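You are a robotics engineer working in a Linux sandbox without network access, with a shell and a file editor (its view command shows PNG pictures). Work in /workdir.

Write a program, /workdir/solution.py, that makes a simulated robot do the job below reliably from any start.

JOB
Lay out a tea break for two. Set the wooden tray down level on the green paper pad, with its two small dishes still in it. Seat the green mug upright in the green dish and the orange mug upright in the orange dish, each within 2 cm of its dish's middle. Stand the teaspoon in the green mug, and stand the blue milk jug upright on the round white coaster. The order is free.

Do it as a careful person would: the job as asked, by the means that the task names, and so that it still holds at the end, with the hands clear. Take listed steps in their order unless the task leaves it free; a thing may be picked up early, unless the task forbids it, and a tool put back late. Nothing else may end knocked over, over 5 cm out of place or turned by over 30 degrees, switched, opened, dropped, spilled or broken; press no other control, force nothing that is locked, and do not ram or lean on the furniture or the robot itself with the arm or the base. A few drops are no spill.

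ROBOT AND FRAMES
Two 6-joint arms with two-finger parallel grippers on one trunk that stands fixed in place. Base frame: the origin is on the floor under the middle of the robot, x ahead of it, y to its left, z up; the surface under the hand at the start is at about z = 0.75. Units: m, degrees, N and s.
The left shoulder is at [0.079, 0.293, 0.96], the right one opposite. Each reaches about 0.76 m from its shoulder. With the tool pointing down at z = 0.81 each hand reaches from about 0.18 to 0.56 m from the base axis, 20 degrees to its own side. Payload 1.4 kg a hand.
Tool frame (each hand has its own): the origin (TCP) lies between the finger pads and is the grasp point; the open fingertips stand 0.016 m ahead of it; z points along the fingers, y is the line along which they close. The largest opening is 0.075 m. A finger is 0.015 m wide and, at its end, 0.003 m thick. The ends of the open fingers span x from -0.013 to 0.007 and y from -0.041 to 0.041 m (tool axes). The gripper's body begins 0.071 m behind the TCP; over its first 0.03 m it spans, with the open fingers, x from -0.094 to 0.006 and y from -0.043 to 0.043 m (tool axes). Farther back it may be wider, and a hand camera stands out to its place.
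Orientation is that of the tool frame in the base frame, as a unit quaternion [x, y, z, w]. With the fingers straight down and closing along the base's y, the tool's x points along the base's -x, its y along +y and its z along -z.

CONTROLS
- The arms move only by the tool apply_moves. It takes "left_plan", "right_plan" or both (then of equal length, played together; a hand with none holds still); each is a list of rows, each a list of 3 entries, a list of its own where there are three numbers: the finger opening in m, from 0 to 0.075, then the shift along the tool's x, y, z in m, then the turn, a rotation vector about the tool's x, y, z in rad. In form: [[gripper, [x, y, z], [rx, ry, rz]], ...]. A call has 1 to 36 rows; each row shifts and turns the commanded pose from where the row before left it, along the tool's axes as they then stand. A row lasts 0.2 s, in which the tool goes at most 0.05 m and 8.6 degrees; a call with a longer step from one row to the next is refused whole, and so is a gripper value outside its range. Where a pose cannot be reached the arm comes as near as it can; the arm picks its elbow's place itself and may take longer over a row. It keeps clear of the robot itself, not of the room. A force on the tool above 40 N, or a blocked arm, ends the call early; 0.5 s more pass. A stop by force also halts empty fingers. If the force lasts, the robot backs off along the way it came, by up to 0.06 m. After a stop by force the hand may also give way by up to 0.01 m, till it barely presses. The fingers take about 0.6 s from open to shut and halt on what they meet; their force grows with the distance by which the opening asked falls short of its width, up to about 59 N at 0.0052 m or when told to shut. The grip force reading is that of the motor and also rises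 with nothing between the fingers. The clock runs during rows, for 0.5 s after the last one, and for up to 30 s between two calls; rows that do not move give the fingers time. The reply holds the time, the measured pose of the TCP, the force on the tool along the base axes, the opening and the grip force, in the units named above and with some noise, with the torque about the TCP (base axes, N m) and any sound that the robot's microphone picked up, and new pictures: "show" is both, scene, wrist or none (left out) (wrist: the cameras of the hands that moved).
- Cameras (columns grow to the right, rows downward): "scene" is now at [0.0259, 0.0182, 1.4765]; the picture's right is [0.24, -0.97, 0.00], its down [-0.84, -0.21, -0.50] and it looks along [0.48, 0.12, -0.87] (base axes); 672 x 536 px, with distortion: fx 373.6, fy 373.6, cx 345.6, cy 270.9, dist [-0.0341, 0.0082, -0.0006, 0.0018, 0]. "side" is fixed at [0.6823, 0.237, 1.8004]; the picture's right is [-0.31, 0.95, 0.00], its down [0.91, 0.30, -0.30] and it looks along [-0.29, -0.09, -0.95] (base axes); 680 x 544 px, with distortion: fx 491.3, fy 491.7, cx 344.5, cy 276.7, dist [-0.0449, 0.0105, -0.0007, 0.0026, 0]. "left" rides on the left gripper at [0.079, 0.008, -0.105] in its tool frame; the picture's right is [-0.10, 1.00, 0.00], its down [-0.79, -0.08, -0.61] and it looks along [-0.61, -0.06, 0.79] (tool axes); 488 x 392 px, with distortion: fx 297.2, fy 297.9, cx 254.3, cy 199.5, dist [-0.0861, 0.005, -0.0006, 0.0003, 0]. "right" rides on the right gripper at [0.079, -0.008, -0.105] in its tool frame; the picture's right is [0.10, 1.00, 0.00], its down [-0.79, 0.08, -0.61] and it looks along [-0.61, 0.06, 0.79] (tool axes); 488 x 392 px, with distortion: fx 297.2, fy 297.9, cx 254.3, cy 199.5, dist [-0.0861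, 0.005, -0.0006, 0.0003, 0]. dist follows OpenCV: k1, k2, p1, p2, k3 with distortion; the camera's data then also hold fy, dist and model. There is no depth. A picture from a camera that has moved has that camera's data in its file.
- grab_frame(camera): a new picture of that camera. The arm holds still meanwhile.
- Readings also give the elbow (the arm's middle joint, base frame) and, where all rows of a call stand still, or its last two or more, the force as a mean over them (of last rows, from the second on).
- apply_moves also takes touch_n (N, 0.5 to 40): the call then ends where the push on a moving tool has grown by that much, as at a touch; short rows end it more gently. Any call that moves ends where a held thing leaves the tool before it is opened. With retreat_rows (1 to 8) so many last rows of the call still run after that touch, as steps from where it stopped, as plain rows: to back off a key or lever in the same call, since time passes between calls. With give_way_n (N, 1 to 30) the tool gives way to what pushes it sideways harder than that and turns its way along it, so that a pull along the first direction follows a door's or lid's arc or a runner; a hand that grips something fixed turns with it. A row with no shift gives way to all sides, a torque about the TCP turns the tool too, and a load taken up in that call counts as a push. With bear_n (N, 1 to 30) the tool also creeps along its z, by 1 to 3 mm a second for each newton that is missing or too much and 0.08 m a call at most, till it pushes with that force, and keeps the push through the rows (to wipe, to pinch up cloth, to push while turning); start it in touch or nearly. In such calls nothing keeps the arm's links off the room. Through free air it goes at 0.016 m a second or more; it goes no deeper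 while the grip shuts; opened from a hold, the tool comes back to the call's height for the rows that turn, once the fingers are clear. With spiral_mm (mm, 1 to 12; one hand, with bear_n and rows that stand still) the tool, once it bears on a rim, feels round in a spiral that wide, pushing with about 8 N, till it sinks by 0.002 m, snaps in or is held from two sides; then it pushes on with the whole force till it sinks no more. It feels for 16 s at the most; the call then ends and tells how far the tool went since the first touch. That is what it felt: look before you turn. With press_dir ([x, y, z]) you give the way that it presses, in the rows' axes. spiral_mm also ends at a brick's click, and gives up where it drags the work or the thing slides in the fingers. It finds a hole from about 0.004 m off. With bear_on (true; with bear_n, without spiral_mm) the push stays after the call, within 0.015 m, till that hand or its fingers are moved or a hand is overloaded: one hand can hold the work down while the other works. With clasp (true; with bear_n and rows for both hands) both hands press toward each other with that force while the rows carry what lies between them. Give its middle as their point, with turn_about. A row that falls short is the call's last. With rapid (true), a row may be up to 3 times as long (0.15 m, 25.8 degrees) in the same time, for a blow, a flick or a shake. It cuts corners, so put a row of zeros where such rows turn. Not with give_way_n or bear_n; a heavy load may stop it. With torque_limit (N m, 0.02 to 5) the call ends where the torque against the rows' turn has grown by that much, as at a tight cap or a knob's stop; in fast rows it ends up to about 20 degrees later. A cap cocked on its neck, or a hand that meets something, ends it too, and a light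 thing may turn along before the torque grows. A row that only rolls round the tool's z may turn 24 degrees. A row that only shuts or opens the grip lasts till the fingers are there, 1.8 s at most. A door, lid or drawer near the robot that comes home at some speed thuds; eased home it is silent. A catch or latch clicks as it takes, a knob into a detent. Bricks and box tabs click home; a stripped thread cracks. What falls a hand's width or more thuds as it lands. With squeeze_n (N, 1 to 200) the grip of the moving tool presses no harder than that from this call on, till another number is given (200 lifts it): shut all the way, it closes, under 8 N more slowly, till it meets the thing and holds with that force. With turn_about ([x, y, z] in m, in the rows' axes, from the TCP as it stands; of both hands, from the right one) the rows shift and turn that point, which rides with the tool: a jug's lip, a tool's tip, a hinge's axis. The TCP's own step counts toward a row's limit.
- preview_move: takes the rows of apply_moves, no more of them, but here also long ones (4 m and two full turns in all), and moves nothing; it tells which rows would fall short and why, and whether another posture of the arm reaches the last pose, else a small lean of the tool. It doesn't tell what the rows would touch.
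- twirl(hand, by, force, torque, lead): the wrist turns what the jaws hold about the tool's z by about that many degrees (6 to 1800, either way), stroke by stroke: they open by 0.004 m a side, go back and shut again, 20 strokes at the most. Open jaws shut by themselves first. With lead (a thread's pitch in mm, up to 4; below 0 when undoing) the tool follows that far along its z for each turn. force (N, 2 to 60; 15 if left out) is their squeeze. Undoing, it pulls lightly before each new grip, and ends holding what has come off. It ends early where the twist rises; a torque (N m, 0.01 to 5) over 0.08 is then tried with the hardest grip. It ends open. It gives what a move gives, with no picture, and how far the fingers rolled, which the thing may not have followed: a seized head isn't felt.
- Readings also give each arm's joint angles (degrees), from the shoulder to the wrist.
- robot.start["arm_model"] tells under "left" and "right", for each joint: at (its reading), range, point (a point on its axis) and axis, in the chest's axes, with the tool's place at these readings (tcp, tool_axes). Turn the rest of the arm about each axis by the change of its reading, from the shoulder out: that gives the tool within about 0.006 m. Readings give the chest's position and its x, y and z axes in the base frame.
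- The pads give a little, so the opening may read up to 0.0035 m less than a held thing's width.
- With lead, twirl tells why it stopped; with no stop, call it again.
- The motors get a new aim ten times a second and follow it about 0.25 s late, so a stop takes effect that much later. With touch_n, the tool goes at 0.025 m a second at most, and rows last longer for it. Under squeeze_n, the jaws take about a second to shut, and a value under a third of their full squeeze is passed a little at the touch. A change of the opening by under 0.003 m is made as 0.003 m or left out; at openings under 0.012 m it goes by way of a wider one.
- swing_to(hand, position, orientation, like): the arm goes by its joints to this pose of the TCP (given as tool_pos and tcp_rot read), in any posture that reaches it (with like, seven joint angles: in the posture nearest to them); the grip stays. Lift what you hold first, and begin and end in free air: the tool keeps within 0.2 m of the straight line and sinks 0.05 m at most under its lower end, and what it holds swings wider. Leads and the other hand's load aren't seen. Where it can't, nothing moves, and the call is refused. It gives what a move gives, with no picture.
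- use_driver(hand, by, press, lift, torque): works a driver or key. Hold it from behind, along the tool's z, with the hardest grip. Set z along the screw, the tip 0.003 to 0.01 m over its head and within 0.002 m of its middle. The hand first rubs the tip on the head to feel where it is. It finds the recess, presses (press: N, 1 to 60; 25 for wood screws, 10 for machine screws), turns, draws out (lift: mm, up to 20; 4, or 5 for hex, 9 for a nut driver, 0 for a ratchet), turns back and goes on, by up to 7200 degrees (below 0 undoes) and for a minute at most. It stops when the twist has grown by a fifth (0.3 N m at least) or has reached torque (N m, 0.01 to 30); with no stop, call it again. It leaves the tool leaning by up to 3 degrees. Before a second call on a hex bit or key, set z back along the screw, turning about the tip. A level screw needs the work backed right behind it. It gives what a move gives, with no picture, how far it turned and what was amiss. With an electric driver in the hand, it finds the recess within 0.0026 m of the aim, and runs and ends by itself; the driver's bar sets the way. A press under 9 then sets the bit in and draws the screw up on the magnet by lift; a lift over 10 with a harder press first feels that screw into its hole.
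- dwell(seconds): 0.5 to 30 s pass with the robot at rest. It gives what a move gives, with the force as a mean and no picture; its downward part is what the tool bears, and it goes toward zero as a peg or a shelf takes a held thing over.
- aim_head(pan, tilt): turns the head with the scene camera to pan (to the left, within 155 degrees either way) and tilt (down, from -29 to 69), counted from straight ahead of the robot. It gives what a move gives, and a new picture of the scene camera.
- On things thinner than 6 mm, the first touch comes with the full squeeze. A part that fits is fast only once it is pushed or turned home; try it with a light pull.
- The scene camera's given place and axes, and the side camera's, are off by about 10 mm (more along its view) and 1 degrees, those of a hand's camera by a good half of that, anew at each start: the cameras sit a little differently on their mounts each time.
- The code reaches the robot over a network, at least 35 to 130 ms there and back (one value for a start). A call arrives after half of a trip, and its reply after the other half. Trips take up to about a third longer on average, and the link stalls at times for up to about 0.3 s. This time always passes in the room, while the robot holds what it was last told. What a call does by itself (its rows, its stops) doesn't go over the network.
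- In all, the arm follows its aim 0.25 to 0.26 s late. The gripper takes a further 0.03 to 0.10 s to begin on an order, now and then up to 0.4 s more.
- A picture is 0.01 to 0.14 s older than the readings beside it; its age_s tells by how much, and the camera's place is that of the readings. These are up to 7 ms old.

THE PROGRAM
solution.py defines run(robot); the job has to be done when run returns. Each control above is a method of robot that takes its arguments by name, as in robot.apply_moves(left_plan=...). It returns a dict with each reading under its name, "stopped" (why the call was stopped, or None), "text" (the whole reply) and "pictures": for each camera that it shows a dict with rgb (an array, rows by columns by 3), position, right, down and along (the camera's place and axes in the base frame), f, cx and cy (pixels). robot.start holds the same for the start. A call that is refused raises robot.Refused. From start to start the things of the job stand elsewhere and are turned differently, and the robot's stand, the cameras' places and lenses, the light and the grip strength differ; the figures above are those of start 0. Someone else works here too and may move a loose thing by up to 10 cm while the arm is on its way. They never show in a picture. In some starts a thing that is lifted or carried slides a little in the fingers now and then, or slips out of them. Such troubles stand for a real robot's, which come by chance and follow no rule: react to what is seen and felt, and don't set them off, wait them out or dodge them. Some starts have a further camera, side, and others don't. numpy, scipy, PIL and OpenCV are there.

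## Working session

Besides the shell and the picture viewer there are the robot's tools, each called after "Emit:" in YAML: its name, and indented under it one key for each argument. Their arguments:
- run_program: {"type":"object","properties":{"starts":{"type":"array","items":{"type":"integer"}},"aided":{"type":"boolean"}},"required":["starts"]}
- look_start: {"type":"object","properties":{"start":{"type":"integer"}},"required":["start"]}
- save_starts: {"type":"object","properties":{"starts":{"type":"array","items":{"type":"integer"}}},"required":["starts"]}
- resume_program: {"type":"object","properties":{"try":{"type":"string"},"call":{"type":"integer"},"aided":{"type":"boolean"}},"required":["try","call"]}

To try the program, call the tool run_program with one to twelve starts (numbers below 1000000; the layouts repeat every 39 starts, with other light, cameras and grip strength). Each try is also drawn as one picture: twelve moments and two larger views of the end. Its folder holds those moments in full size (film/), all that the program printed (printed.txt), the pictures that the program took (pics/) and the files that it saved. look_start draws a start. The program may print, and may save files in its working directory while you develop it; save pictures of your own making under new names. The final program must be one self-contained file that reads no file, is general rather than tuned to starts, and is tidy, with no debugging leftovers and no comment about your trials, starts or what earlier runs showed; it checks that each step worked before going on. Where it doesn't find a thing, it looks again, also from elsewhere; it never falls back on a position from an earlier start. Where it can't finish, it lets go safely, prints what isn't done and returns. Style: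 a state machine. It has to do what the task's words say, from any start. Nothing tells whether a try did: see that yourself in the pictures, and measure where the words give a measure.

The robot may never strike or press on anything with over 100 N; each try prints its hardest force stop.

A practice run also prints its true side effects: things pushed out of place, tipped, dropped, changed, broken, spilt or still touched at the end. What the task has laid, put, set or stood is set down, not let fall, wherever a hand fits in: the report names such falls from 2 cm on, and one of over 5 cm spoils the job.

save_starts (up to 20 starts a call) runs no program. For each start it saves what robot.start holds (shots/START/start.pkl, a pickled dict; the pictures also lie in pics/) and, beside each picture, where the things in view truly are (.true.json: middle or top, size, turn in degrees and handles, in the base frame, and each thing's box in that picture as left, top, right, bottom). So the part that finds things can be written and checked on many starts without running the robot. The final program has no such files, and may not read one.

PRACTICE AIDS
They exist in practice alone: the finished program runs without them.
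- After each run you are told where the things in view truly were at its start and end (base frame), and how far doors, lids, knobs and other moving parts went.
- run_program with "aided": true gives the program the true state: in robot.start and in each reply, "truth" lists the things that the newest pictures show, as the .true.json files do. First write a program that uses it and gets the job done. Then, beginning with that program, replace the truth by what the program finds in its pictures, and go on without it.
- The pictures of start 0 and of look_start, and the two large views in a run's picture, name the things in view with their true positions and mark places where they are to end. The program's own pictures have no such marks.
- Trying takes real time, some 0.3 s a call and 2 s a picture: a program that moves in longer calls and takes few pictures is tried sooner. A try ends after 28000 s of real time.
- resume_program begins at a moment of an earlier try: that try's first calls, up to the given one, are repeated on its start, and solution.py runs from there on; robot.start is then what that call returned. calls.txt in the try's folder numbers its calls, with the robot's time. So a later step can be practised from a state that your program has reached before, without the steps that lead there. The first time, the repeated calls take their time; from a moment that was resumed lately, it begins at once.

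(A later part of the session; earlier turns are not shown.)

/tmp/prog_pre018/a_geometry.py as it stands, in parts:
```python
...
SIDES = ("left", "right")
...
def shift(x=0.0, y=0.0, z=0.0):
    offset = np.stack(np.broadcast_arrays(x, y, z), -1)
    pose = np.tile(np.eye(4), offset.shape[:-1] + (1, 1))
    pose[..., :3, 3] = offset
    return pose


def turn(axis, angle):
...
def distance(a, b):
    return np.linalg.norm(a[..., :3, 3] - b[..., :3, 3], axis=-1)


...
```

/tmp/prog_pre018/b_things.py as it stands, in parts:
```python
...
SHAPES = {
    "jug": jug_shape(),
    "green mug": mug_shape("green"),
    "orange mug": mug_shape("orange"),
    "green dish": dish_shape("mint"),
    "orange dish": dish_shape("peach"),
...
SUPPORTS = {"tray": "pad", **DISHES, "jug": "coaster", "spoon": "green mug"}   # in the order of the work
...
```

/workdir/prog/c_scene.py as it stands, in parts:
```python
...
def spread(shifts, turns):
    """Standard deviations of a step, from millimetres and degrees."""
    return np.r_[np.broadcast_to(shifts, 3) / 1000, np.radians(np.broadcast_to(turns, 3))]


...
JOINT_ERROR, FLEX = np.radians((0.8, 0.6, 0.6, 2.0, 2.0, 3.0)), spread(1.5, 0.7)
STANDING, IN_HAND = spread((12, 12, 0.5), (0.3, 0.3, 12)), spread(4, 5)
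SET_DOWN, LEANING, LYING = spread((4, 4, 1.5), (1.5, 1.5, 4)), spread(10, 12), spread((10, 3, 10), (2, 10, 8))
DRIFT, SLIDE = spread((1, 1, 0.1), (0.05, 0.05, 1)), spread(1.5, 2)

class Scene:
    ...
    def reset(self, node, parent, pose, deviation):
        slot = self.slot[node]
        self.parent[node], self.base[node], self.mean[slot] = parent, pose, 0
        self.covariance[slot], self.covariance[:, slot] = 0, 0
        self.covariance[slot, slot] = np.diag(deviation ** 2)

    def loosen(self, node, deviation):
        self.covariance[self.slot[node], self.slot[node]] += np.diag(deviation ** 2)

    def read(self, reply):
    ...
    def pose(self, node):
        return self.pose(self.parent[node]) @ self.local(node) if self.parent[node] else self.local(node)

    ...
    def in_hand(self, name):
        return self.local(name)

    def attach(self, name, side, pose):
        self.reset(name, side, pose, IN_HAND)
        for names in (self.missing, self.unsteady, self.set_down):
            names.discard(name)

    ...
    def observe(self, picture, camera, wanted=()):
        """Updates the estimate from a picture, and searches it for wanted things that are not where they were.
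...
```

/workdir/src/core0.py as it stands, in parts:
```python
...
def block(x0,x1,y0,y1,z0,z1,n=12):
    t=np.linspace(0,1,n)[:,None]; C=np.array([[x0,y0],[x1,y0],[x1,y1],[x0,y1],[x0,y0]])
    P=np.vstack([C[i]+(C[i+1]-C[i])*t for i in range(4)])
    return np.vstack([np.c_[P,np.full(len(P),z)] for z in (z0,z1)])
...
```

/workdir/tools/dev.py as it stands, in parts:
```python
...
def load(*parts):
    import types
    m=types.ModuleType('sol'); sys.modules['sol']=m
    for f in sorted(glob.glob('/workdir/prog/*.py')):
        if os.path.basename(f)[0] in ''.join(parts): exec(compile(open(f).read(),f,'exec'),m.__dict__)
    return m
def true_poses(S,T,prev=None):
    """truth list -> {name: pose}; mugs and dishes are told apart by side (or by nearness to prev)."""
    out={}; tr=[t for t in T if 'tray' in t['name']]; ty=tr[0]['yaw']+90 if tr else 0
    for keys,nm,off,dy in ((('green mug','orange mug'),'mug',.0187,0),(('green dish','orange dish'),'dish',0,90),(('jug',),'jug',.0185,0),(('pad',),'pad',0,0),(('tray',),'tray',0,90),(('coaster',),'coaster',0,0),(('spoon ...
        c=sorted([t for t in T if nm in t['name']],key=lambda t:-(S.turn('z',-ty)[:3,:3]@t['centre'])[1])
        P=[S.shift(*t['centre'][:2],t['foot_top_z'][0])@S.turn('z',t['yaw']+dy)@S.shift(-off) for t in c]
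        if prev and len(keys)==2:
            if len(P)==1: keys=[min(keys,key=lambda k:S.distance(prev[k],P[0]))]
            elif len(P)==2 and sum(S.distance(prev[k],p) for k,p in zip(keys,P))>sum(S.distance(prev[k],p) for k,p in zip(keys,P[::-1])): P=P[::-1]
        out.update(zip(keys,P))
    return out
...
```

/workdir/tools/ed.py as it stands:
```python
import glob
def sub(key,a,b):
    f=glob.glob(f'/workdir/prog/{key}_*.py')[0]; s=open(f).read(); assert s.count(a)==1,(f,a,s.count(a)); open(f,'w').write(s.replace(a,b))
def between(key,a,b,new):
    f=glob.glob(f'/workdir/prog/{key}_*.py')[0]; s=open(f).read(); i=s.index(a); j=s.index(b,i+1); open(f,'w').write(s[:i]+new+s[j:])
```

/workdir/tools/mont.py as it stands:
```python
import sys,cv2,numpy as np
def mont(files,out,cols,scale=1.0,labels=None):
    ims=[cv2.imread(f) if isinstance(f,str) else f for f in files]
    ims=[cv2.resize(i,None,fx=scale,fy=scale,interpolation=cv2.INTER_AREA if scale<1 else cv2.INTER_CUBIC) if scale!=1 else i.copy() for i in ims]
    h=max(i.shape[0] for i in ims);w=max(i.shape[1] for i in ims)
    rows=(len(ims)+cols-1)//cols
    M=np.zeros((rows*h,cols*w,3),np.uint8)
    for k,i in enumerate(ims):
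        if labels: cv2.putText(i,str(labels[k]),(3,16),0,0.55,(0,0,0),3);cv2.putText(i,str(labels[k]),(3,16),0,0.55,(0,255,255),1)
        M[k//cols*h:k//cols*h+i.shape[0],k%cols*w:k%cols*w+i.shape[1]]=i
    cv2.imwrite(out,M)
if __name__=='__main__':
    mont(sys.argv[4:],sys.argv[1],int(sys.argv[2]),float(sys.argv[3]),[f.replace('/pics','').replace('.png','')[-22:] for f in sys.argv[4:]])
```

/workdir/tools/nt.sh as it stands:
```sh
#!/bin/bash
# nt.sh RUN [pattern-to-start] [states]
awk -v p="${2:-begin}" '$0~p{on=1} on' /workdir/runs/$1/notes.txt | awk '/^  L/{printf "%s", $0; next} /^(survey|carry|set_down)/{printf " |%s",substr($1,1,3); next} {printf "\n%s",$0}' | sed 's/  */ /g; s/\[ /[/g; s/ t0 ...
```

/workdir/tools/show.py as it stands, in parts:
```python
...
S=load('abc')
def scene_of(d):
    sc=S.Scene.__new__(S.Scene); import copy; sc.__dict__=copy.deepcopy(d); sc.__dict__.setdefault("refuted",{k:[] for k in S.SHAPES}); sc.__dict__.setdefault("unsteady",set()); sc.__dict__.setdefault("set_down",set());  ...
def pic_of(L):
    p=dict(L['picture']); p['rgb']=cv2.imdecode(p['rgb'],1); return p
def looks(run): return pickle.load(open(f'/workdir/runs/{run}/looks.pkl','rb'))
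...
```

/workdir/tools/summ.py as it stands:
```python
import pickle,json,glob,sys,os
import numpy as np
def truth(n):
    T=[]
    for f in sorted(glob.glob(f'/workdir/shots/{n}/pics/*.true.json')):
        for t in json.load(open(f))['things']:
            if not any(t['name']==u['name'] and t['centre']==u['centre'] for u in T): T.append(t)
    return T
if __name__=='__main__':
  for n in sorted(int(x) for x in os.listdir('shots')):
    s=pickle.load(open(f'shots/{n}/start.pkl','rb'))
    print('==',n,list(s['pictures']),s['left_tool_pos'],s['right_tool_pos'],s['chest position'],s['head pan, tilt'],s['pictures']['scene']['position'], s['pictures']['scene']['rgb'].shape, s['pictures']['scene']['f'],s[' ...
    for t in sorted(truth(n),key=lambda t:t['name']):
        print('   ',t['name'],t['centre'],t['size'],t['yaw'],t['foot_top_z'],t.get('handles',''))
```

```bash
cd /workdir && cat tools/show.py | head -60; OMP_NUM_THREADS=1 python3 tools/show.py 020_start73 14 15 16 28; tools/nt.sh 020_start69 begin 40 500
```

```text
from dev import *
S=load('abc')
def scene_of(d):
    sc=S.Scene.__new__(S.Scene); import copy; sc.__dict__=copy.deepcopy(d); sc.__dict__.setdefault("refuted",{k:[] for k in S.SHAPES}); sc.__dict__.setdefault("unsteady",set()); sc.__dict__.setdefault("set_down",set()); sc.__dict__.setdefault("casts",{k:[] for k in ("scene","side","left","right")}); return sc
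def pic_of(L):
    p=dict(L['picture']); p['rgb']=cv2.imdecode(p['rgb'],1); return p
def looks(run): return pickle.load(open(f'/workdir/runs/{run}/looks.pkl','rb'))
if __name__=='__main__':
    ims=[];lab=[]; redo='-r' in sys.argv; raw='-n' in sys.argv
    for a in sys.argv[1:]:
        if a[0]=='-': continue
        if '_' in a: LK=looks(a); continue
        L=LK[int(a)]; p=pic_of(L); sc=scene_of(L['before' if redo else 'after'])
        if redo: print(a,sorted(sc.observe(p,L['camera'],L['wanted'])))
        im=p['rgb'][...,::-1].copy() if raw else draw(S,sc,p,L['camera'],1)
        if L['camera']=='scene' and '-f' not in sys.argv:
            c=S.View(p).pixels((np.linalg.inv(sc.pose('scene camera'))@sc.pose('tray'))[:3,3]); im=draw(S,sc,p,'scene',2.5) if not raw else cv2.resize(im,None,fx=2.5,fy=2.5)
            im=cv2.getRectSubPix(im,(488,392),tuple(c*2.5))
        ims.append(cv2.resize(im,(488,392))); lab.append(a)
    mont(ims,'out/m1.png',min(4,len(ims)),1,lab)
begin c0 t0 L0sc om(-2 2 0 y-36) MISSING [] |sur L1sc om(-3 2 0 y-36) 
approach c4 t13 tray r [249 -519 1020] gap75.0 cost5.6 tilt0 L2ri om?(-3 1 0 y-36) tr(-1 0 0) L3ri om?(-4 1 0 y-35) tr(-1 0 0) L4ri om?(-3 1 0 y-35) tr(-1 0 0) L5ri om?(-5 0 0 y-36) tr(0 0 0) 
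grasp c12 t31 tray r [517 -467 824] gap29.9 off[3 4 -46 2 -1 0] L6ri om?(-6 1 0 y-35) tr(2 0 0 y1) L7ri om?(-6 1 0 y-35) tr?(2 -1 0 y1) 
back_off c16 t36 tray r [516 -466 762] gap29.9 off[5 9 16 -3 1 0] |sur
 STOPPED 20 stopped in row 20 (right hand): the arm was blocked; the commanded pos
recover c20 t48 tray r [245 -517 1015] gap29.9
back_off c20 t48 tray r [245 -517 1015] gap29.9 off[231 168 -236 6 -8 91] |sur L8sc om(-2 0 0 y-36) tr(1 0 0) 
approach c25 t58 tray r [250 -522 1027] gap29.9 cost3.9 tilt4 L9ri om?(-2 0 0 y-36) tr?(1 0 0) MISSING ['tray']
back_off c27 t64 tray r [523 -468 883] gap29.9 off[-1 -3 -105 0 1 0]
 28 right hand out of reach, approached as far as the arm can row 1 (row 1: joint 4 at its end (1 is at the shoulder); short by 0.012 m and 2. |sur
 STOPPED 31 stopped in row 18 (right hand): the arm was blocked; the commanded pos
recover c31 t75 tray r [245 -519 1018] gap29.9
back_off c31 t75 tray r [245 -519 1018] gap29.9 off[220 155 -260 11 -4 88] |sur L10sc om(-1 0 0 y-36) tr(0 1 0) MISSING []
approach c36 t84 tray r [255 -524 1026] gap29.9 cost4.3 tilt9 L11ri om?(-1 0 0 y-36) tr(0 1 0) L12ri om?(-1 0 0 y-36) tr(1 1 0) L13ri om?(-1 -1 0 y-36) tr(1 1 0) L14ri om?(-1 -1 0 y-36) tr(1 1 0) 
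grasp c44 t99 tray r [406 -351 815] gap29.9 off[1 -1 -38 0 0 0] L15ri om?(-1 -1 0 y-36) tr(1 1 0) L16ri om?(-1 -1 0 y-36) tr(0 1 0) 
lift c49 t106 tray r [401 -355 779] gap5.5 off[0 0 0 0 0 0]
 STOPPED 50 stopped in row 7 (right hand): the held thing left the tool; the comma
recover c50 t108 tray r [408 -363 820] gap0.0
back_off c50 t108 tray r [408 -363 820] gap0.0 off[7 1 -42 2 1 0] |sur L17sc om(-1 0 0 y-36) tr(1 0 0) 
approach c55 t120 tray r [249 -519 1022] gap29.9 cost4.2 tilt9 L18ri om?(-2 0 0 y-36) tr(1 0 0 y-1) L19ri om?(-2 0 0 y-36) tr(1 0 0 y-1) 
grasp c59 t131 tray r [418 -347 816] gap29.9 off[1 1 -39 0 0 0] L20ri om?(-2 0 0 y-36) tr(1 0 0 y-1) 
lift c62 t137 tray r [412 -352 777] gap5.5 off[0 0 0 0 0 0] L21ri om?(-3 0 0 y-36) pa(-2 1 0) tr(3 0 -3 y1 t1/0) |car L22sc om?(-3 0 0 y-36) pa?(-2 1 0) tr?(11 -1 1 t1/1) L23ri om?(-4 1 0 y-36) pa?(-1 -1 0 y-1) tr(5 5 3 y-3 t2/1) L24ri om?(-4 1 0 y-36) pa?(0 -2 0 y-1) tr(5 5 3 y-2 t1/2) |set L25ri om?(-4 1 0 y-36) pa?(0 -2 0 y-1) tr(4 6 3 y-1 t1/1) L26ri om?(-4 1 0 y-36) pa?(0 -3 0 y-1) tr(3 6 3 t1/1) L27ri om?(-4 1 0 y-36) pa?(0 -2 0 y-1) tr(3 7 4 t0/1) 
let_go c77 t159 tray r [255 -167 784] gap5.5 off[0 0 2] L28ri om?(-5 1 0 y-36) tr(2 4 0 y-1 t1/0) |sur L29sc tr(0 2 0 y-1) 
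approach c83 t171 green mug r [248 -520 1019] gap25.5 cost0.3 tilt9 L30ri gm(3 -1 0 y-1) L31ri gm(4 -2 0 y-1) 
grasp c87 t181 green mug r [404 -35 872] gap39.6 off[-2 3 -40 0 0 0] L32ri gm(4 -2 0 y-1) 
lift c90 t187 green mug r [408 -32 833] gap6.7 off[0 0 0 0 0 0] L33ri gm(5 -3 2 y-1 t1/1) gd?(0 0 0) |car L34sc gm?(1 0 0 y-2 t1/2) gd?(0 -1 0) L35ri gm(0 1 2 y-2 t1/2) gd?(1 0 1) L36ri gm(-1 0 0 y-2) gd?(1 0 1) |set L37ri gm(0 0 0 y-2 t0/1) gd?(1 0 1) L38ri gm(0 0 0 y-2 t0/1) gd?(1 0 1) 
let_go c102 t206 green mug r [336 -153 863] gap6.7 off[-1 0 0] L39ri gm(-1 1 0 y-1 t1/0) |sur L40sc gm(0 0 1 y-1 t1/0) 
approach c108 t217 orange mug r [252 -522 1016] gap26.7 cost0.2 tilt0 L41ri om(-6 3 0 y-2) L42ri om(-6 4 0 y-2) 
grasp c112 t225 orange mug r [246 -482 873] gap39.6 off[2 1 -39 0 0 0] L43ri om(-7 5 1 y-1) 
lift c115 t231 orange mug r [247 -478 832] gap8.3 off[0 0 0 0 0 0] L44ri om(-8 4 2 y11 t2/1) od(0 1 1) |car L45sc om(-5 3 1 y11 t1/1) od(0 1 1) L46ri om(-3 3 1 y11 t1/1) od?(-1 1 1) L47ri om(-2 1 0 y11 t1/1) od(-1 1 1) |set L48ri om(-3 2 0 y11) od?(-1 1 1) 
let_go c125 t246 orange mug r [269 -296 861] gap8.3 off[-1 0 -2] L49ri om(-5 1 1 y12 t1/0) |sur L50sc om(-4 1 2 y12 t1/0) 
approach c131 t256 jug r [251 -517 1020] gap28.3 cost1.1 tilt60 L51ri ju(7 -7 -1 y-2) L52ri ju(7 -7 -1 y-2) 
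grasp c135 t265 jug r [623 10 854] gap75.0 off[-4 1 -39 -1 0 0] L53ri ju(8 -6 -1 y-2) 
lift c138 t271 jug r [647 32 833] gap61.2 off[0 0 0 0 0 0] L54ri ju(9 -5 2 y-2 t1/1) co?(-4 -9 0) |car L55sc ju?(4 -11 2 y2 t0/2) co(-4 -9 0) L56ri ju(4 -12 2 y-2 t1/2) co?(-4 -9 0) L57ri ju(4 -11 0 y-2 t1/1) co?(-4 -9 0) |set L58ri ju(3 -8 -1 y-2 t1/1) co?(-2 -10 0) L59ri ju(3 -12 -1 y-2 t1/1) co?(0 -12 0) L60ri ju(5 -12 -1 y-2 t0/1) co?(2 -13 0) 
let_go c152 t290 jug r [762 -391 839] gap60.5 off[0 1 0] L61ri ju(0 -10 -1 y-1) |sur L62sc ju(-1 -10 -2 y-1) 
approach c158 t302 spoon r [250 -519 1021] gap75.0 cost3.1 tilt9 L63ri sp(-7 2 0 y-2) L64ri sp(-7 2 0 y-2) 
grasp c162 t308 spoon r [252 -532 808] gap34.3 off[-1 0 -41 0 0 0] L65ri sp(-7 2 0 y-2) 
lift c166 t318 spoon r [258 -533 767] gap8.3 off[1 0 0 0 -5 0] L66ri gm?(1 0 0 y-1 t1/0) sp?(-6 1 -4 y-1 t5/0) |car L67sc gm?(1 0 0 y-1 t1/0) sp?(8 -2 1 y21 t84/79) L68ri gm?(0 0 0 y-1 t1/0) sp?(6 -1 2 y22 t84/79) L69ri gm?(0 0 0 y-1 t1/0) sp?(6 -2 1 y19 t83/78) |set L70ri gm?(2 1 0 y-1 t1/0) sp?(4 -4 0 y18 t83/78) L71ri gm?(2 0 0 y-1 t1/0) sp?(4 -3 -1 y18 t84/79) L72ri gm?(2 0 0 y-1 t1/0) sp?(5 -4 -1 y17 t84/79) 
let_go c181 t345 spoon r [346 -183 917] gap8.0 off[-1 -1 2] L73ri sp?(-16 7 9 y-169 t91/66) MISSING ['spoon'] |sur L74sc sp(-16 7 9 y-169 t91/66) MISSING []
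finish c187 t360 
```

View /workdir/out/m1.png

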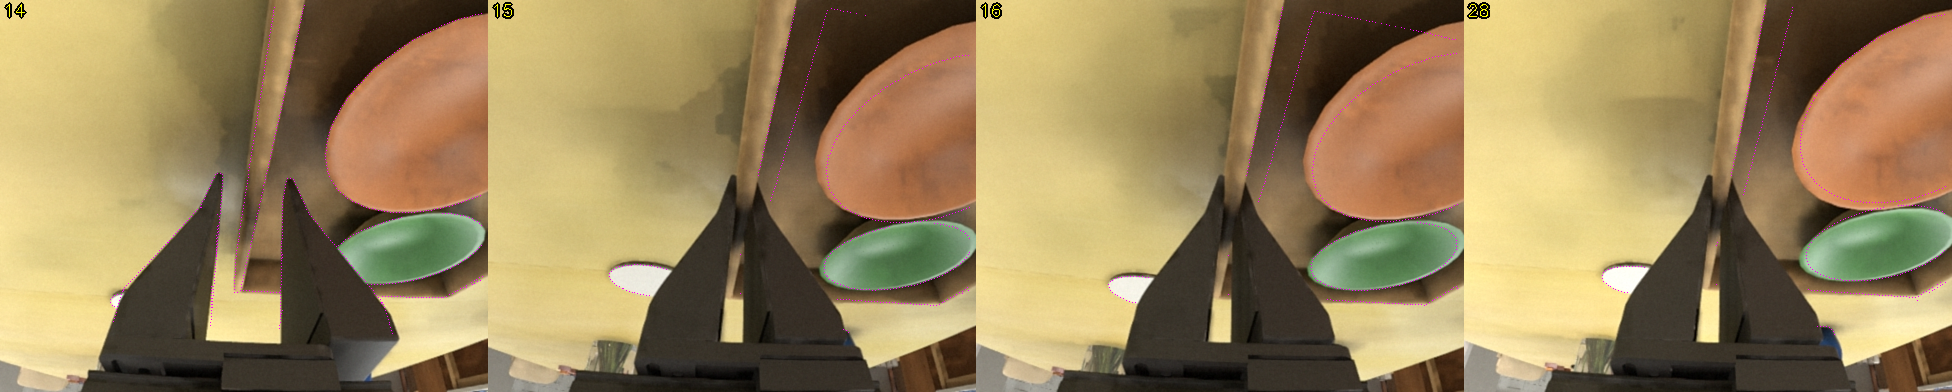

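```bash
cd /workdir && cat tools/calls.py; cat tools/aims.py; OMP_NUM_THREADS=1 python3 tools/calls.py 020_start69 3 37 | cut -c1-220
```

```text
from dev import *
S=load('a')
LOG=pickle.load(open(f'runs/{sys.argv[1]}/log.pkl','rb')); key=sys.argv[4] if sys.argv[4:] else 'zzz'
np.set_printoptions(precision=1)
for i in range(int(sys.argv[2]),int(sys.argv[3])+1):
    e=LOG[i]; r=e['reply']; a=e.get('args',{}); side='left' if 'left_plan' in a else 'right'
    c=['%s y%d t%d z%d'%((np.array(t['centre'][:2])*1000).astype(int),t['yaw'],t['tilt'],t['foot_top_z'][0]*1000) for t in r.get('truth',[]) if any(k in t['name'] for k in key.split(','))]
    if e['call']=='apply_moves': print(i,side[0],len(a[side+'_plan']),r['t'],(np.array(r[side+'_tool_pos'])*1000).astype(int),'g%.1f'%(r[side+'_finger_gap']*1000),np.round(np.delete(r[side+'_joint angles'],2)).astype(int),'F',np.round(r[side+'_wrist_force']).astype(int),*c)
    else: print(i,e['call'],*a.values(),*c)
# aims.py RUN a b : commanded against reached joints;  aims.py stat : elbow statistics
from dev import *
S=load('a')
np.set_printoptions(precision=1,sign=' ')
from scipy.spatial.transform import Rotation as R
def reading(r,s): return S.frame(r[s+'_tool_pos'],R.from_quat(r[s+'_tcp_rot']).as_matrix())
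def walk(run):
    LOG=pickle.load(open(f'runs/{run}/log.pkl','rb')); aim={s:reading(LOG[0]['reply'],s) for s in S.SIDES}
    for i,e in enumerate(LOG):
        if e['call']!='apply_moves': continue
        a,r=e['args'],e['reply']; s='left' if 'left_plan' in a else 'right'
        for row in a[s+'_plan']: aim[s]=aim[s]@S.nudge(np.r_[row[1],row[2]])
        yield i,s,S.joints_for(s,aim[s]),S.joints_for(s,reading(r,s)),np.array(r[s+'_wrist_force']),r['stopped']
        if r['stopped']: aim[s]=reading(r,s)
if __name__=='__main__':
  if sys.argv[1]=='stat':
    rows=[(c[2],g[2],np.linalg.norm(f)) for run in sorted(os.listdir('runs')) if run>='009' and os.path.exists(f'runs/{run}/log.pkl') for i,s,c,g,f,st in walk(run) if c[2]<32 and not st]
    rows=np.array(rows)
    for lo in range(14,32,2):
        m=(rows[:,0]>=lo)&(rows[:,0]<lo+2)
        if m.any(): print(lo,m.sum(),'reached',np.percentile(rows[m,1],[0,10,50,90,100]),'force',np.percentile(rows[m,2],[50,90,100]))
  else:
    for i,s,c,g,f,st in walk(sys.argv[1]):
        if int(sys.argv[2])<=i<=int(sys.argv[3]): print(i,s[0],'cmd',c,'got-cmd',g-c,'F',f,'STOP' if st else '')
3 r 12 12.4 [ 248 -518 1020] g75.0 [-49   5  90  76  89  -4] F [-1  0 -1]
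4 aim_head -21.7 55
5 r 18 24.8 [ 504 -468  884] g29.9 [-16  58  40  82  90 -60] F [ 4 -2  3]
6 grab_frame right
7 r 12 28.2 [ 513 -445  816] g29.9 [-14  64  44  74  87 -56] F [-3  0  1]
8 grab_frame right
9 r 4 30.1 [ 517 -445  813] g29.9 [-14  70  34  80  87 -56] F [ 9 -3  1]
10 grab_frame right
11 r 4 31.8 [ 517 -444  822] g29.9 [-14  64  42  76  87 -56] F [-6  2 -1]
12 grab_frame right
13 r 10 34.8 [ 522 -445  781] g29.9 [-14  73  34  76  87 -56] F [ 2 -1  1]
14 grab_frame right
15 r 5 36.8 [ 516 -443  761] g29.9 [-14  80  25  82  87 -56] F [10 -3 -2]
16 grab_frame right
17 r 5 39.0 [ 529 -447  772] g30.1 [-14  80  23  81  87 -56] F [ 9 -2  3]
18 r 3 40.2 [ 529 -447  772] g30.1 [-14  80  23  81  87 -56] F [ 8 -2  4]
19 r 14 43.6 [ 537 -448  843] g29.9 [-14  71  23  85  87 -56] F [ 0 -1 -1]
20 r 20 48.7 [ 255 -500 1016] g29.9 [-49   5  90  78  85   0] F [-1  4 -5]
21 r 4 50.1 [ 257 -501 1017] g29.9 [-49   5  90  77  85   0] F [-2  2 -5]
22 r 3 51.3 [ 257 -501 1017] g29.9 [-49   5  90  77  85   0] F [-3  4 -4]
23 r 14 54.7 [ 280 -532 1103] g29.9 [-49  10  64  88  85   0] F [-2  2 -3]
24 r 8 57.0 [ 261 -505 1028] g29.9 [-48   5  88  78  86   0] F [ 2 -3  3]
25 aim_head -21.7 55
26 r 19 64.8 [ 521 -443  882] g29.9 [-15  65  26  89  83 -57] F [10 -3  2]
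27 grab_frame right
28 r 4 66.1 [ 523 -444  878] g29.9 [-15  66  26  88  83 -57] F [12 -3  1]
29 r 3 67.3 [ 523 -444  878] g29.9 [-15  66  26  88  83 -57] F [11 -3  0]
30 r 12 70.3 [ 551 -455  964] g29.9 [-16  60  17  88  83 -57] F [0 0 1]
31 r 18 75.0 [ 255 -502 1019] g29.9 [-48   4  90  77  86  -1] F [-2  3 -5]
32 r 4 76.5 [ 256 -503 1020] g29.9 [-48   4  90  77  86  -1] F [-2  3 -4]
33 r 3 77.7 [ 256 -503 1020] g29.9 [-48   4  90  77  86  -1] F [-2  3 -4]
34 r 14 81.1 [ 277 -530 1105] g29.9 [-48   9  64  88  86  -1] F [ 0  2 -2]
35 r 8 83.3 [ 265 -507 1027] g29.9 [-48   6  87  77  86   0] F [ 2 -2  2]
36 aim_head -21.7 55
37 r 19 92.1 [ 400 -332  888] g29.9 [  2  33  85  70  95 -39] F [-4  0  0]
```

```bash
cd /workdir && OMP_NUM_THREADS=1 python3 - <<'E'
import pickle
L=pickle.load(open('runs/020_start69/log.pkl','rb'))
for i in (20,28,31): print(i,L[i]['reply']['text'][:900],'\n')
E
OMP_NUM_THREADS=1 python3 tools/aims.py 020_start69 3 37; grep -c STOPPED runs/0{14,15,20}*/notes.txt | grep -v ':0'; grep -h "STOPPED" runs/0*/notes.txt | cut -c1-100 | sed 's/STOPPED [0-9]* stopped in row [0-9]*//' | sort | uniq -c
```

```text
20 t: 48.7
left_tool_pos: [0.2516, 0.52, 1.018]
left_tcp_rot: [-0.38, 0.921, 0.034, 0.078]
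left_wrist_force: [0.4, -0.7, -0.4]
left_mean force: [-0.75, -1.49, -0.88]
left_moment: [-0.02, 0.0, -0.02]
left_finger_gap: 0.075
left_gripper_force: 0.0
left_joint angles: [-48.6, 5.4, 0.0, 89.4, 75.4, 89.6, -3.7]
left_elbow: [0.0899, 0.3341, 1.223]
right_tool_pos: [0.2555, -0.5002, 1.0169]
right_tcp_rot: [0.411, 0.908, 0.016, 0.075]
right_wrist_force: [-1.0, 3.5, -4.7]
right_mean force: [-2.73, 4.09, -3.72]
right_moment: [0.05, -0.01, -0.02]
right_finger_gap: 0.0299
right_gripper_force: 0.2
right_joint angles: [-48.8, 5.2, 0.0, 90.1, 77.6, 84.7, 0.2]
right_elbow: [0.0889, -0.3329, 1.2229]
right joints allow a turn about the tool's z of: [120.0, -120.0]
chest position: [-0.0001, -0.0, 0.9601]
chest axes: [[1.0, 0.0, 0.0], [0.0, 1.0, 0.0], [0.0, 0.0, 1.0]]
head pan, tilt: [-21.7, 55.0]
stops so far:  

28 t: 66.1
left_tool_pos: [0.2516, 0.52, 1.018]
left_tcp_rot: [-0.38, 0.921, 0.034, 0.078]
left_wrist_force: [0.3, -0.4, 0.5]
left_moment: [0.02, 0.01, -0.02]
left_finger_gap: 0.075
left_gripper_force: 0.1
left_joint angles: [-48.6, 5.4, 0.0, 89.4, 75.4, 89.5, -3.7]
left_elbow: [0.0899, 0.3341, 1.223]
right_tool_pos: [0.5231, -0.4445, 0.8784]
right_tcp_rot: [-0.354, 0.933, 0.046, 0.038]
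right_wrist_force: [11.5, -3.4, 1.2]
right_moment: [0.01, 0.11, -0.05]
right_finger_gap: 0.0299
right_gripper_force: 0.0
right_joint angles: [-15.3, 65.7, 0.0, 25.9, 88.1, 83.2, -56.9]
right_elbow: [0.3108, -0.3691, 1.0689]
right hand out of reach, approached as far as the arm can: row 1 (row 1: joint 4 at its end (1 is at the shoulder); short by 0.012 m and 2.0 degrees)
right joints allow a turn about the tool's z of: [0.0, -60.0]
chest position: [-0.0001, -0.0, 0.9601]
chest axes: [[1.0, 0.0, 0.0], [0.0, 1 

31 t: 75.0
left_tool_pos: [0.2516, 0.52, 1.018]
left_tcp_rot: [-0.38, 0.921, 0.034, 0.078]
left_wrist_force: [0.7, -0.2, -1.2]
left_mean force: [-0.11, 0.32, 0.07]
left_moment: [0.01, 0.03, -0.01]
left_finger_gap: 0.075
left_gripper_force: 0.0
left_joint angles: [-48.6, 5.4, 0.0, 89.4, 75.4, 89.5, -3.7]
left_elbow: [0.0899, 0.3341, 1.223]
right_tool_pos: [0.2557, -0.5024, 1.0194]
right_tcp_rot: [0.398, 0.914, -0.001, 0.079]
right_wrist_force: [-2.2, 3.4, -4.7]
right_mean force: [-1.97, 2.72, -2.88]
right_moment: [-0.03, -0.04, 0.02]
right_finger_gap: 0.0299
right_gripper_force: 0.1
right_joint angles: [-48.0, 4.5, 0.0, 90.1, 77.0, 86.4, -0.7]
right_elbow: [0.0869, -0.3302, 1.223]
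right joints allow a turn about the tool's z of: [120.0, -120.0]
chest position: [-0.0001, -0.0, 0.9601]
chest axes: [[1.0, 0.0, 0.0], [0.0, 1.0, 0.0], [0.0, 0.0, 1.0]]
head pan, tilt: [-21.7, 55.0]
stops so far: 2 

3 r cmd [-48.8   4.5  88.9  76.   -0.4  -3.7] got-cmd [-0.2  0.1  0.9 -0.5 -0.1 -0.2] F [-1.2  0.1 -1.1] 
5 r cmd [-16.   58.4  40.4  81.7   0.3 -60.4] got-cmd [-0.2 -0.4 -0.5  0.1 -0.2  0.5] F [ 4.  -1.5  2.7] 
7 r cmd [-14.2  64.9  43.1  74.3  -3.4 -55.6] got-cmd [-0.1 -1.2  1.4 -0.7  0.6 -0.2] F [-3.   0.5  1.2] 
9 r cmd [-14.   68.7  35.   79.5  -2.8 -55.3] got-cmd [-0.2  1.2 -1.7  1.   0.1 -0.1] F [ 9.3 -2.9  0.8] 
11 r cmd [-14.   64.8  40.1  76.3  -2.8 -56. ] got-cmd [-0.1 -0.1  1.2 -0.6  0.   0.3] F [-5.7  2.  -0.9] 
13 r cmd [-13.9  74.4  33.1  76.9  -2.5 -55.5] got-cmd [-0.1 -1.2  0.9 -0.4 -0.1 -0.2] F [ 2.4 -0.8  1.2] 
15 r cmd [-14.   79.9  22.7  82.4  -3.2 -55.2] got-cmd [-0.1  0.4  2.2 -0.3  0.3 -0.3] F [ 9.5 -2.6 -1.6] 
17 r cmd [-14.1  80.3  24.8  82.1  -2.9 -55.6] got-cmd [-0.  -0.2 -2.8 -0.3  0.1 -0. ] F [ 8.9 -2.4  3.4] 
18 r cmd [-14.1  80.3  24.8  82.1  -2.9 -55.6] got-cmd [-0.  -0.2 -2.8 -0.3  0.1 -0. ] F [ 7.8 -2.4  4.5] 
19 r cmd [-14.1  72.4  18.9  87.2  -2.8 -55.6] got-cmd [ 0.1 -1.2  4.2 -2.8  0.  -0.1] F [-0.3 -0.6 -0.6] 
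20 r cmd [-49.    6.2  86.8  79.2  -5.7   0.3] got-cmd [ 0.2 -1.   3.3 -1.6  0.4 -0.1] F [-1.   3.5 -4.7] STOP
21 r cmd [-48.8   5.2  90.1  77.6  -5.2   0.2] got-cmd [ 0.  -0.  -0.2 -0.3 -0.1  0.1] F [-2.4  2.3 -4.7] 
22 r cmd [-48.8   5.2  90.1  77.6  -5.2   0.2] got-cmd [ 0.   0.  -0.2 -0.3 -0.1  0. ] F [-2.8  3.5 -4.3] 
23 r cmd [-49.3  10.4  65.2  87.3  -5.7  -0.2] got-cmd [ 0.  -0.1 -1.3  0.2  0.4  0. ] F [-2.1  2.5 -3.3] 
24 r cmd [-47.6   5.   88.8  77.4  -3.7   0.7] got-cmd [-0.5  0.1 -1.5  0.5 -0.6 -0.5] F [ 2.  -3.4  3.2] 
26 r cmd [-15.   63.1  30.8  85.9  -7.6 -57. ] got-cmd [-0.3  2.2 -5.   2.7  0.7  0.1] F [10.3 -3.2  1.5] 
28 r cmd [-15.3  65.2  25.9  87.   -6.9 -56.9] got-cmd [-0.   0.5 -0.   1.   0.  -0. ] F [11.5 -3.4  1.2] 
29 r cmd [-15.3  65.2  25.9  87.   -6.9 -56.9] got-cmd [-0.   0.5 -0.1  1.1  0.  -0. ] F [11.2 -2.8  0.2] 
30 r cmd [-15.8  60.4  18.9  86.8  -6.9 -57.4] got-cmd [ 0.1 -1.4 -0.6  0.  -0.1 -0. ] F [ 0.   0.2  1. ] 
31 r cmd [-47.8   4.8  89.   77.   -3.5   0.5] got-cmd [-0.2 -0.2  1.   0.  -0.1 -1.2] F [-2.2  3.4 -4.7] STOP
32 r cmd [-48.    4.6  90.   77.1  -3.6  -0.7] got-cmd [-0.  -0.1 -0.2 -0.3  0.   0. ] F [-2.1  2.6 -4. ] 
33 r cmd [-48.    4.6  90.   77.1  -3.6  -0.7] got-cmd [-0.  -0.1 -0.2 -0.3  0.   0. ] F [-1.6  3.  -4. ] 
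34 r cmd [-48.3   9.8  65.1  87.4  -3.7  -1. ] got-cmd [-0.1 -0.4 -0.7  0.2  0.1  0. ] F [-0.3  1.6 -1.7] 
35 r cmd [-47.4   4.8  89.1  77.   -4.1   0.5] got-cmd [-0.2  0.8 -2.   0.2 -0.  -0.3] F [ 2.3 -2.4  1.6] 
37 r cmd [  2.1  34.   85.9  69.4   4.2 -39.3] got-cmd [-0.5 -0.8 -0.8  0.9  0.7  0.2] F [-3.9 -0.1 -0.4] 
runs/014_start18/notes.txt:1
runs/014_start22/notes.txt:1
runs/015_start30/notes.txt:1
runs/015_start31/notes.txt:1
runs/015_start36/notes.txt:1
runs/015_start37/notes.txt:1
runs/020_start69/notes.txt:3
      1     (left hand): the force on the tool passed its limit a
      1     (left hand): the held thing left the tool; the comma
      1     (left hand): the held thing left the tool; the comman
      3     (right hand): the arm was blocked; the commanded pos
      1     (right hand): the arm was blocked; the commanded pose
      3     (right hand): the held thing left the tool; the comm
     10     (right hand): the held thing left the tool; the comma
```

```bash
cd /workdir && grep -B3 -A3 "blocked" runs/01*/notes.txt runs/00*/notes.txt | cut -c1-200; OMP_NUM_THREADS=1 python3 - <<'E'
import pickle
L=pickle.load(open('runs/020_start69/log.pkl','rb'))
for i in (20,31): print(i,L[i]['reply']['text'][880:1700],'\n',L[i]['reply']['stopped'])
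E
ls runs/020_start69/film
```

```text
runs/016_start30/notes.txt-approach c34 t63 tray r [ 249 -521 1021] gap25.4 cost2.0 tilt4
runs/016_start30/notes.txt-  L14ri tr?(0 4 1 y1 t1/0) MISSING ['tray']
runs/016_start30/notes.txt-back_off c36 t69 tray r [ 535 -451  859] gap29.5 off[ -5  -7 -81   0   0   1]
runs/016_start30/notes.txt:   STOPPED 37 stopped in row 5 (right hand): the arm was blocked; the commanded pose
runs/016_start30/notes.txt-recover c37 t71 tray r [ 550 -456  857] gap29.5
runs/016_start30/notes.txt-back_off c37 t71 tray r [ 550 -456  857] gap29.5 off[-12 -21 -79   3  -2   0]
runs/016_start30/notes.txt-survey c40 t77 
runs/016_start30/notes.txt:   STOPPED 41 stopped in row 18 (right hand): the arm was blocked; the commanded pos
runs/016_start30/notes.txt-recover c41 t82 tray r [ 248 -517 1012] gap29.5
runs/016_start30/notes.txt-back_off c41 t82 tray r [ 248 -517 1012] gap29.5 off[ 235  146 -252   12   -5   88]
runs/016_start30/notes.txt-survey c44 t87 
20 55.0]
stops so far: 1
stopped in row 20 (right hand): the arm was blocked; the commanded pose is now the measured one 
 stopped in row 20 (right hand): the arm was blocked; the commanded pose is now the measured one
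31 5.0]
stops so far: 2
stopped in row 18 (right hand): the arm was blocked; the commanded pose is now the measured one 
 stopped in row 18 (right hand): the arm was blocked; the commanded pose is now the measured one
00_0s.png
01_25s.png
02_49s.png
03_76s.png
04_97s.png
05_120s.png
06_147s.png
07_181s.png
08_218s.png
09_271s.png
10_321s.png
11_360s.png
```

View /workdir/runs/020_start69/film.png

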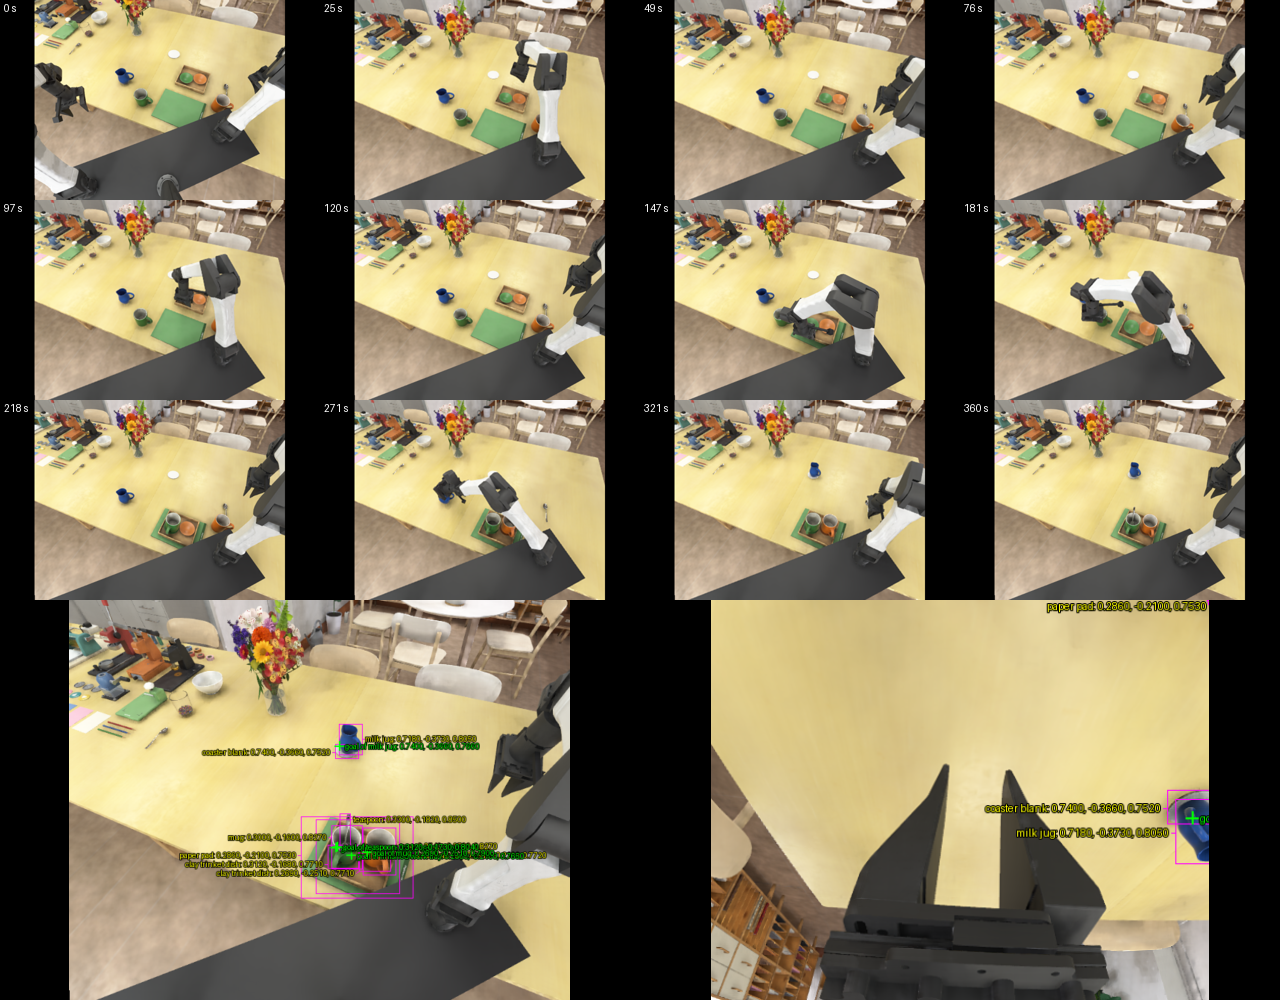

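```bash
cd /workdir && cat tools/dev.py && cat > tools/testheld.py <<'E'
# replays every stretch of looks with a thing in the hand, and reports the error of its pose relative to truth
from show import *
import copy
def true_of(L,sc):
    out={}
    for keys,nm,off,dy in ((('green mug','orange mug'),'mug',.0187,0),(('jug',),'jug',.0185,0),(('tray',),'tray',0,90),(('pad',),'pad',0,0),(('coaster',),'coaster',0,0),(('green dish','orange dish'),'dish',0,90)):
        for t in L['truth']:
            if nm in t['name']:
                P=S.shift(*t['centre'][:2],t['foot_top_z'][0])@S.turn('z',t['yaw']+dy)@S.shift(-off)
                ks=[k for k in keys if k in sc.base]
                if ks: out[min(ks,key=lambda k:S.distance(sc.pose(k),P))]=P
    return out
def reply_of(b): return {**{s+'_tool_pos':b['base'][s+' joints'][:3,3] for s in S.SIDES},**{s+'_tcp_rot':S.Rotation.from_matrix(b['base'][s+' joints'][:3,:3]).as_quat() for s in S.SIDES},**{s+'_finger_gap':b['gap'][s] for s in S.SIDES}}
def err(sc,L,k,ref):
    W=true_of(L,sc)
    if k not in W: return None
    return (sc.pose(k)-W[k])[:3,3]*1000-ref
R=[]
for run in sys.argv[2:]:
    LK=looks(run); sc=None
    for i,L in enumerate(LK):
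        held=[k for k in ('tray','green mug','orange mug','jug') if L['before']['parent'].get(k) in S.SIDES]
        if not held: sc=None; continue
        k=held[0]
        if sc is None:
            sc=scene_of(L['before']); sc.attach(k,sc.parent[k],sc.base[k]); n=0
            P=LK[i-1]; e0=err(scene_of(P['after']),P,k,0); ref=e0*(1,1,0) if e0 is not None else np.zeros(3); first=True
        else: sc.read(reply_of(L['before'])); n+=1
        sc.observe(pic_of(L),L['camera'],L['wanted'])
        last=i+1==len(LK) or LK[i+1]['before']['parent'].get(k) not in S.SIDES
        if n==0:
            e=err(sc,L,k,ref)
            if e is not None: R.append((run,i,k,'lift',e,S.distance(np.linalg.inv(sc.in_hand(k)),np.linalg.inv(sc.base[k]))*1000))
        if last and n>1:
            sup=S.SUPPORTS[k]; es=err(sc,L,sup,0); e=err(sc,L,k,es*(1,1,0)) if es is not None else None
            if e is not None and S.distance(sc.pose(k),sc.pose(sup))<.06: R.append((run,i,k,'end',e,0))
pickle.dump(R,open(sys.argv[1],'wb'))
E
cat > tools/cmpheld.py <<'E'
import pickle,sys,numpy as np
for f in sys.argv[1:]:
    R=[r for g in f.split(',') for r in pickle.load(open(g,'rb'))]; print(f)
    for k in ('tray','mug','jug'):
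        for w in ('lift','end'):
            E=np.array([r[4] for r in R if k in r[2] and r[3]==w]); d=np.hypot(E[:,0],E[:,1])
            print('  ',k,w,len(E),'xy',np.percentile(d,[50,90,100]).round(1),'z',np.percentile(E[:,2],[0,10,50,90,100]).round(1),'slid',np.percentile([r[5] for r in R if k in r[2] and r[3]==w],[50,90,100]).round(1))
E
export OMP_NUM_THREADS=1; (python3 tools/testheld.py /tmp/h0a.pkl $(ls runs | grep -E '^020') &  python3 tools/testheld.py /tmp/h0b.pkl $(ls runs | grep -E '^01[45]' | head -14); wait); python3 tools/cmpheld.py /tmp/h0a.pkl,/tmp/h0b.pkl
```

```text
import sys,pickle,json,glob,os,time
sys.path[:0]=['/workdir/tools']
import numpy as np,cv2
from mont import mont
from summ import truth
np.set_printoptions(precision=4,suppress=True,linewidth=200)
def load(*parts):
    import types
    m=types.ModuleType('sol'); sys.modules['sol']=m
    for f in sorted(glob.glob('/workdir/prog/*.py')):
        if os.path.basename(f)[0] in ''.join(parts): exec(compile(open(f).read(),f,'exec'),m.__dict__)
    return m
def true_poses(S,T,prev=None):
    """truth list -> {name: pose}; mugs and dishes are told apart by side (or by nearness to prev)."""
    out={}; tr=[t for t in T if 'tray' in t['name']]; ty=tr[0]['yaw']+90 if tr else 0
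    for keys,nm,off,dy in ((('green mug','orange mug'),'mug',.0187,0),(('green dish','orange dish'),'dish',0,90),(('jug',),'jug',.0185,0),(('pad',),'pad',0,0),(('tray',),'tray',0,90),(('coaster',),'coaster',0,0),(('spoon',),'teaspoon',-.048,0)):
        c=sorted([t for t in T if nm in t['name']],key=lambda t:-(S.turn('z',-ty)[:3,:3]@t['centre'])[1])
        P=[S.shift(*t['centre'][:2],t['foot_top_z'][0])@S.turn('z',t['yaw']+dy)@S.shift(-off) for t in c]
        if prev and len(keys)==2:
            if len(P)==1: keys=[min(keys,key=lambda k:S.distance(prev[k],P[0]))]
            elif len(P)==2 and sum(S.distance(prev[k],p) for k,p in zip(keys,P))>sum(S.distance(prev[k],p) for k,p in zip(keys,P[::-1])): P=P[::-1]
        out.update(zip(keys,P))
    return out
def draw(S,sc,pic,camera,scale=1,names=None):
    v=S.View(pic); im=cv2.resize(pic['rgb'][...,::-1].copy(),None,fx=scale,fy=scale,interpolation=cv2.INTER_CUBIC)
    L=sc.layers(camera,names or sc.known()); layer,behind,X,n=v.trace(L,3)
    for a,l in zip(v.pixels(X),layer):
        cv2.circle(im,tuple(np.round((a+.5)*scale-.5).astype(int)),0 if scale<1.5 else 1,(0,0,255) if L[l-1][0] in sc.missing else (255,0,255),-1)
    return im
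def errs(S,sc,W):
    out={}
    for k in sc.known():
        if k in W:
            T=sc.pose(k); dy=S.wrap(S.yaw_of(T)-S.yaw_of(W[k]))
            if k in('tray','pad'): dy=(dy+90)%180-90
            if 'dish' in k or k=='coaster': dy=0
            out[k]=np.r_[(T-W[k])[:3,3]*1000,dy]
    return out
/tmp/h0a.pkl,/tmp/h0b.pkl
   tray lift 28 xy [ 2.   6.1 17.9] z [-5.4 -0.2  2.9  5.3  8.7] slid [ 4.1 10.  16. ]
   tray end 26 xy [3.5 5.4 9.8] z [1.1 2.  2.9 6.7 9.4] slid [0. 0. 0.]
   mug lift 53 xy [1.6 2.6 3.8] z [-0.2  1.7  2.6  4.1  5. ] slid [ 2.6  5.6 24.3]
   mug end 51 xy [1.2 2.2 2.7] z [-0.9  0.2  1.7  2.9  6. ] slid [0. 0. 0.]
   jug lift 27 xy [1.2 3.  4.9] z [ 0.4  1.1  2.   3.8 10.5] slid [ 2.   6.3 10.8]
   jug end 26 xy [2.9 6.9 7.6] z [-1.  -0.1  1.8  3.6 13.2] slid [0. 0. 0.]
```

```bash
cd /workdir && python3 - <<'E'
import sys; sys.path.insert(0,'tools')
from ed import *
sub('c','''        self.covariance[slot, slot] = np.diag(deviation ** 2)

    def loosen(self, node, deviation):
        self.covariance[self.slot[node], self.slot[node]] += np.diag(deviation ** 2)
''','''        self.loosen(node, deviation)

    def loosen(self, node, deviation):
        """Adds to the doubt about a pose. For a held thing the deviations go along and about the axes of the tool."""
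        steps = np.diag(deviation)
        if node in SHAPES and self.parent[node] in SIDES:
            axes, fingers = np.split(np.linalg.inv(self.base[node])[:3], [3], axis=1)
            steps = np.block([[axes, np.cross(fingers, axes, axis=0)], [0 * axes, axes]]) @ steps
        self.covariance[self.slot[node], self.slot[node]] += steps @ steps.T
''')
sub('c',"(0.3, 0.3, 12)), spread(4, 5)","(0.3, 0.3, 12)), spread((4, 1, 4), (3, 4, 2))")
sub('c',"(0.05, 0.05, 1)), spread(1.5, 2)","(0.05, 0.05, 1)), spread((1.5, 0.3, 1.5), (1, 2, 1))")
E
export OMP_NUM_THREADS=1; (python3 tools/testheld.py /tmp/h1a.pkl $(ls runs | grep -E '^020') &  python3 tools/testheld.py /tmp/h1b.pkl $(ls runs | grep -E '^01[45]' | head -14); wait); python3 tools/cmpheld.py /tmp/h1a.pkl,/tmp/h1b.pkl
```

```text
/tmp/h1a.pkl,/tmp/h1b.pkl
   tray lift 28 xy [1.8 5.1 6.7] z [-1.4  1.8  3.2  5.4  8.6] slid [3.2 5.7 8.7]
   tray end 26 xy [2.9 5.4 8.1] z [ 1.1  1.8  2.7  5.4 10. ] slid [0. 0. 0.]
   mug lift 53 xy [1.6 2.8 4.3] z [0.6 1.4 2.3 3.7 4.9] slid [ 2.9  4.8 24.3]
   mug end 51 xy [ 1.2  2.3 12.3] z [-2.1  0.2  1.6  2.9  6.8] slid [0. 0. 0.]
   jug lift 27 xy [1.3 3.1 4.4] z [ 0.4  1.1  2.1  4.2 20.5] slid [1.7 3.6 6.1]
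   jug end 26 xy [ 2.6  6.4 10.5] z [-1.   0.3  1.9  3.4 18.8] slid [0. 0. 0.]
```

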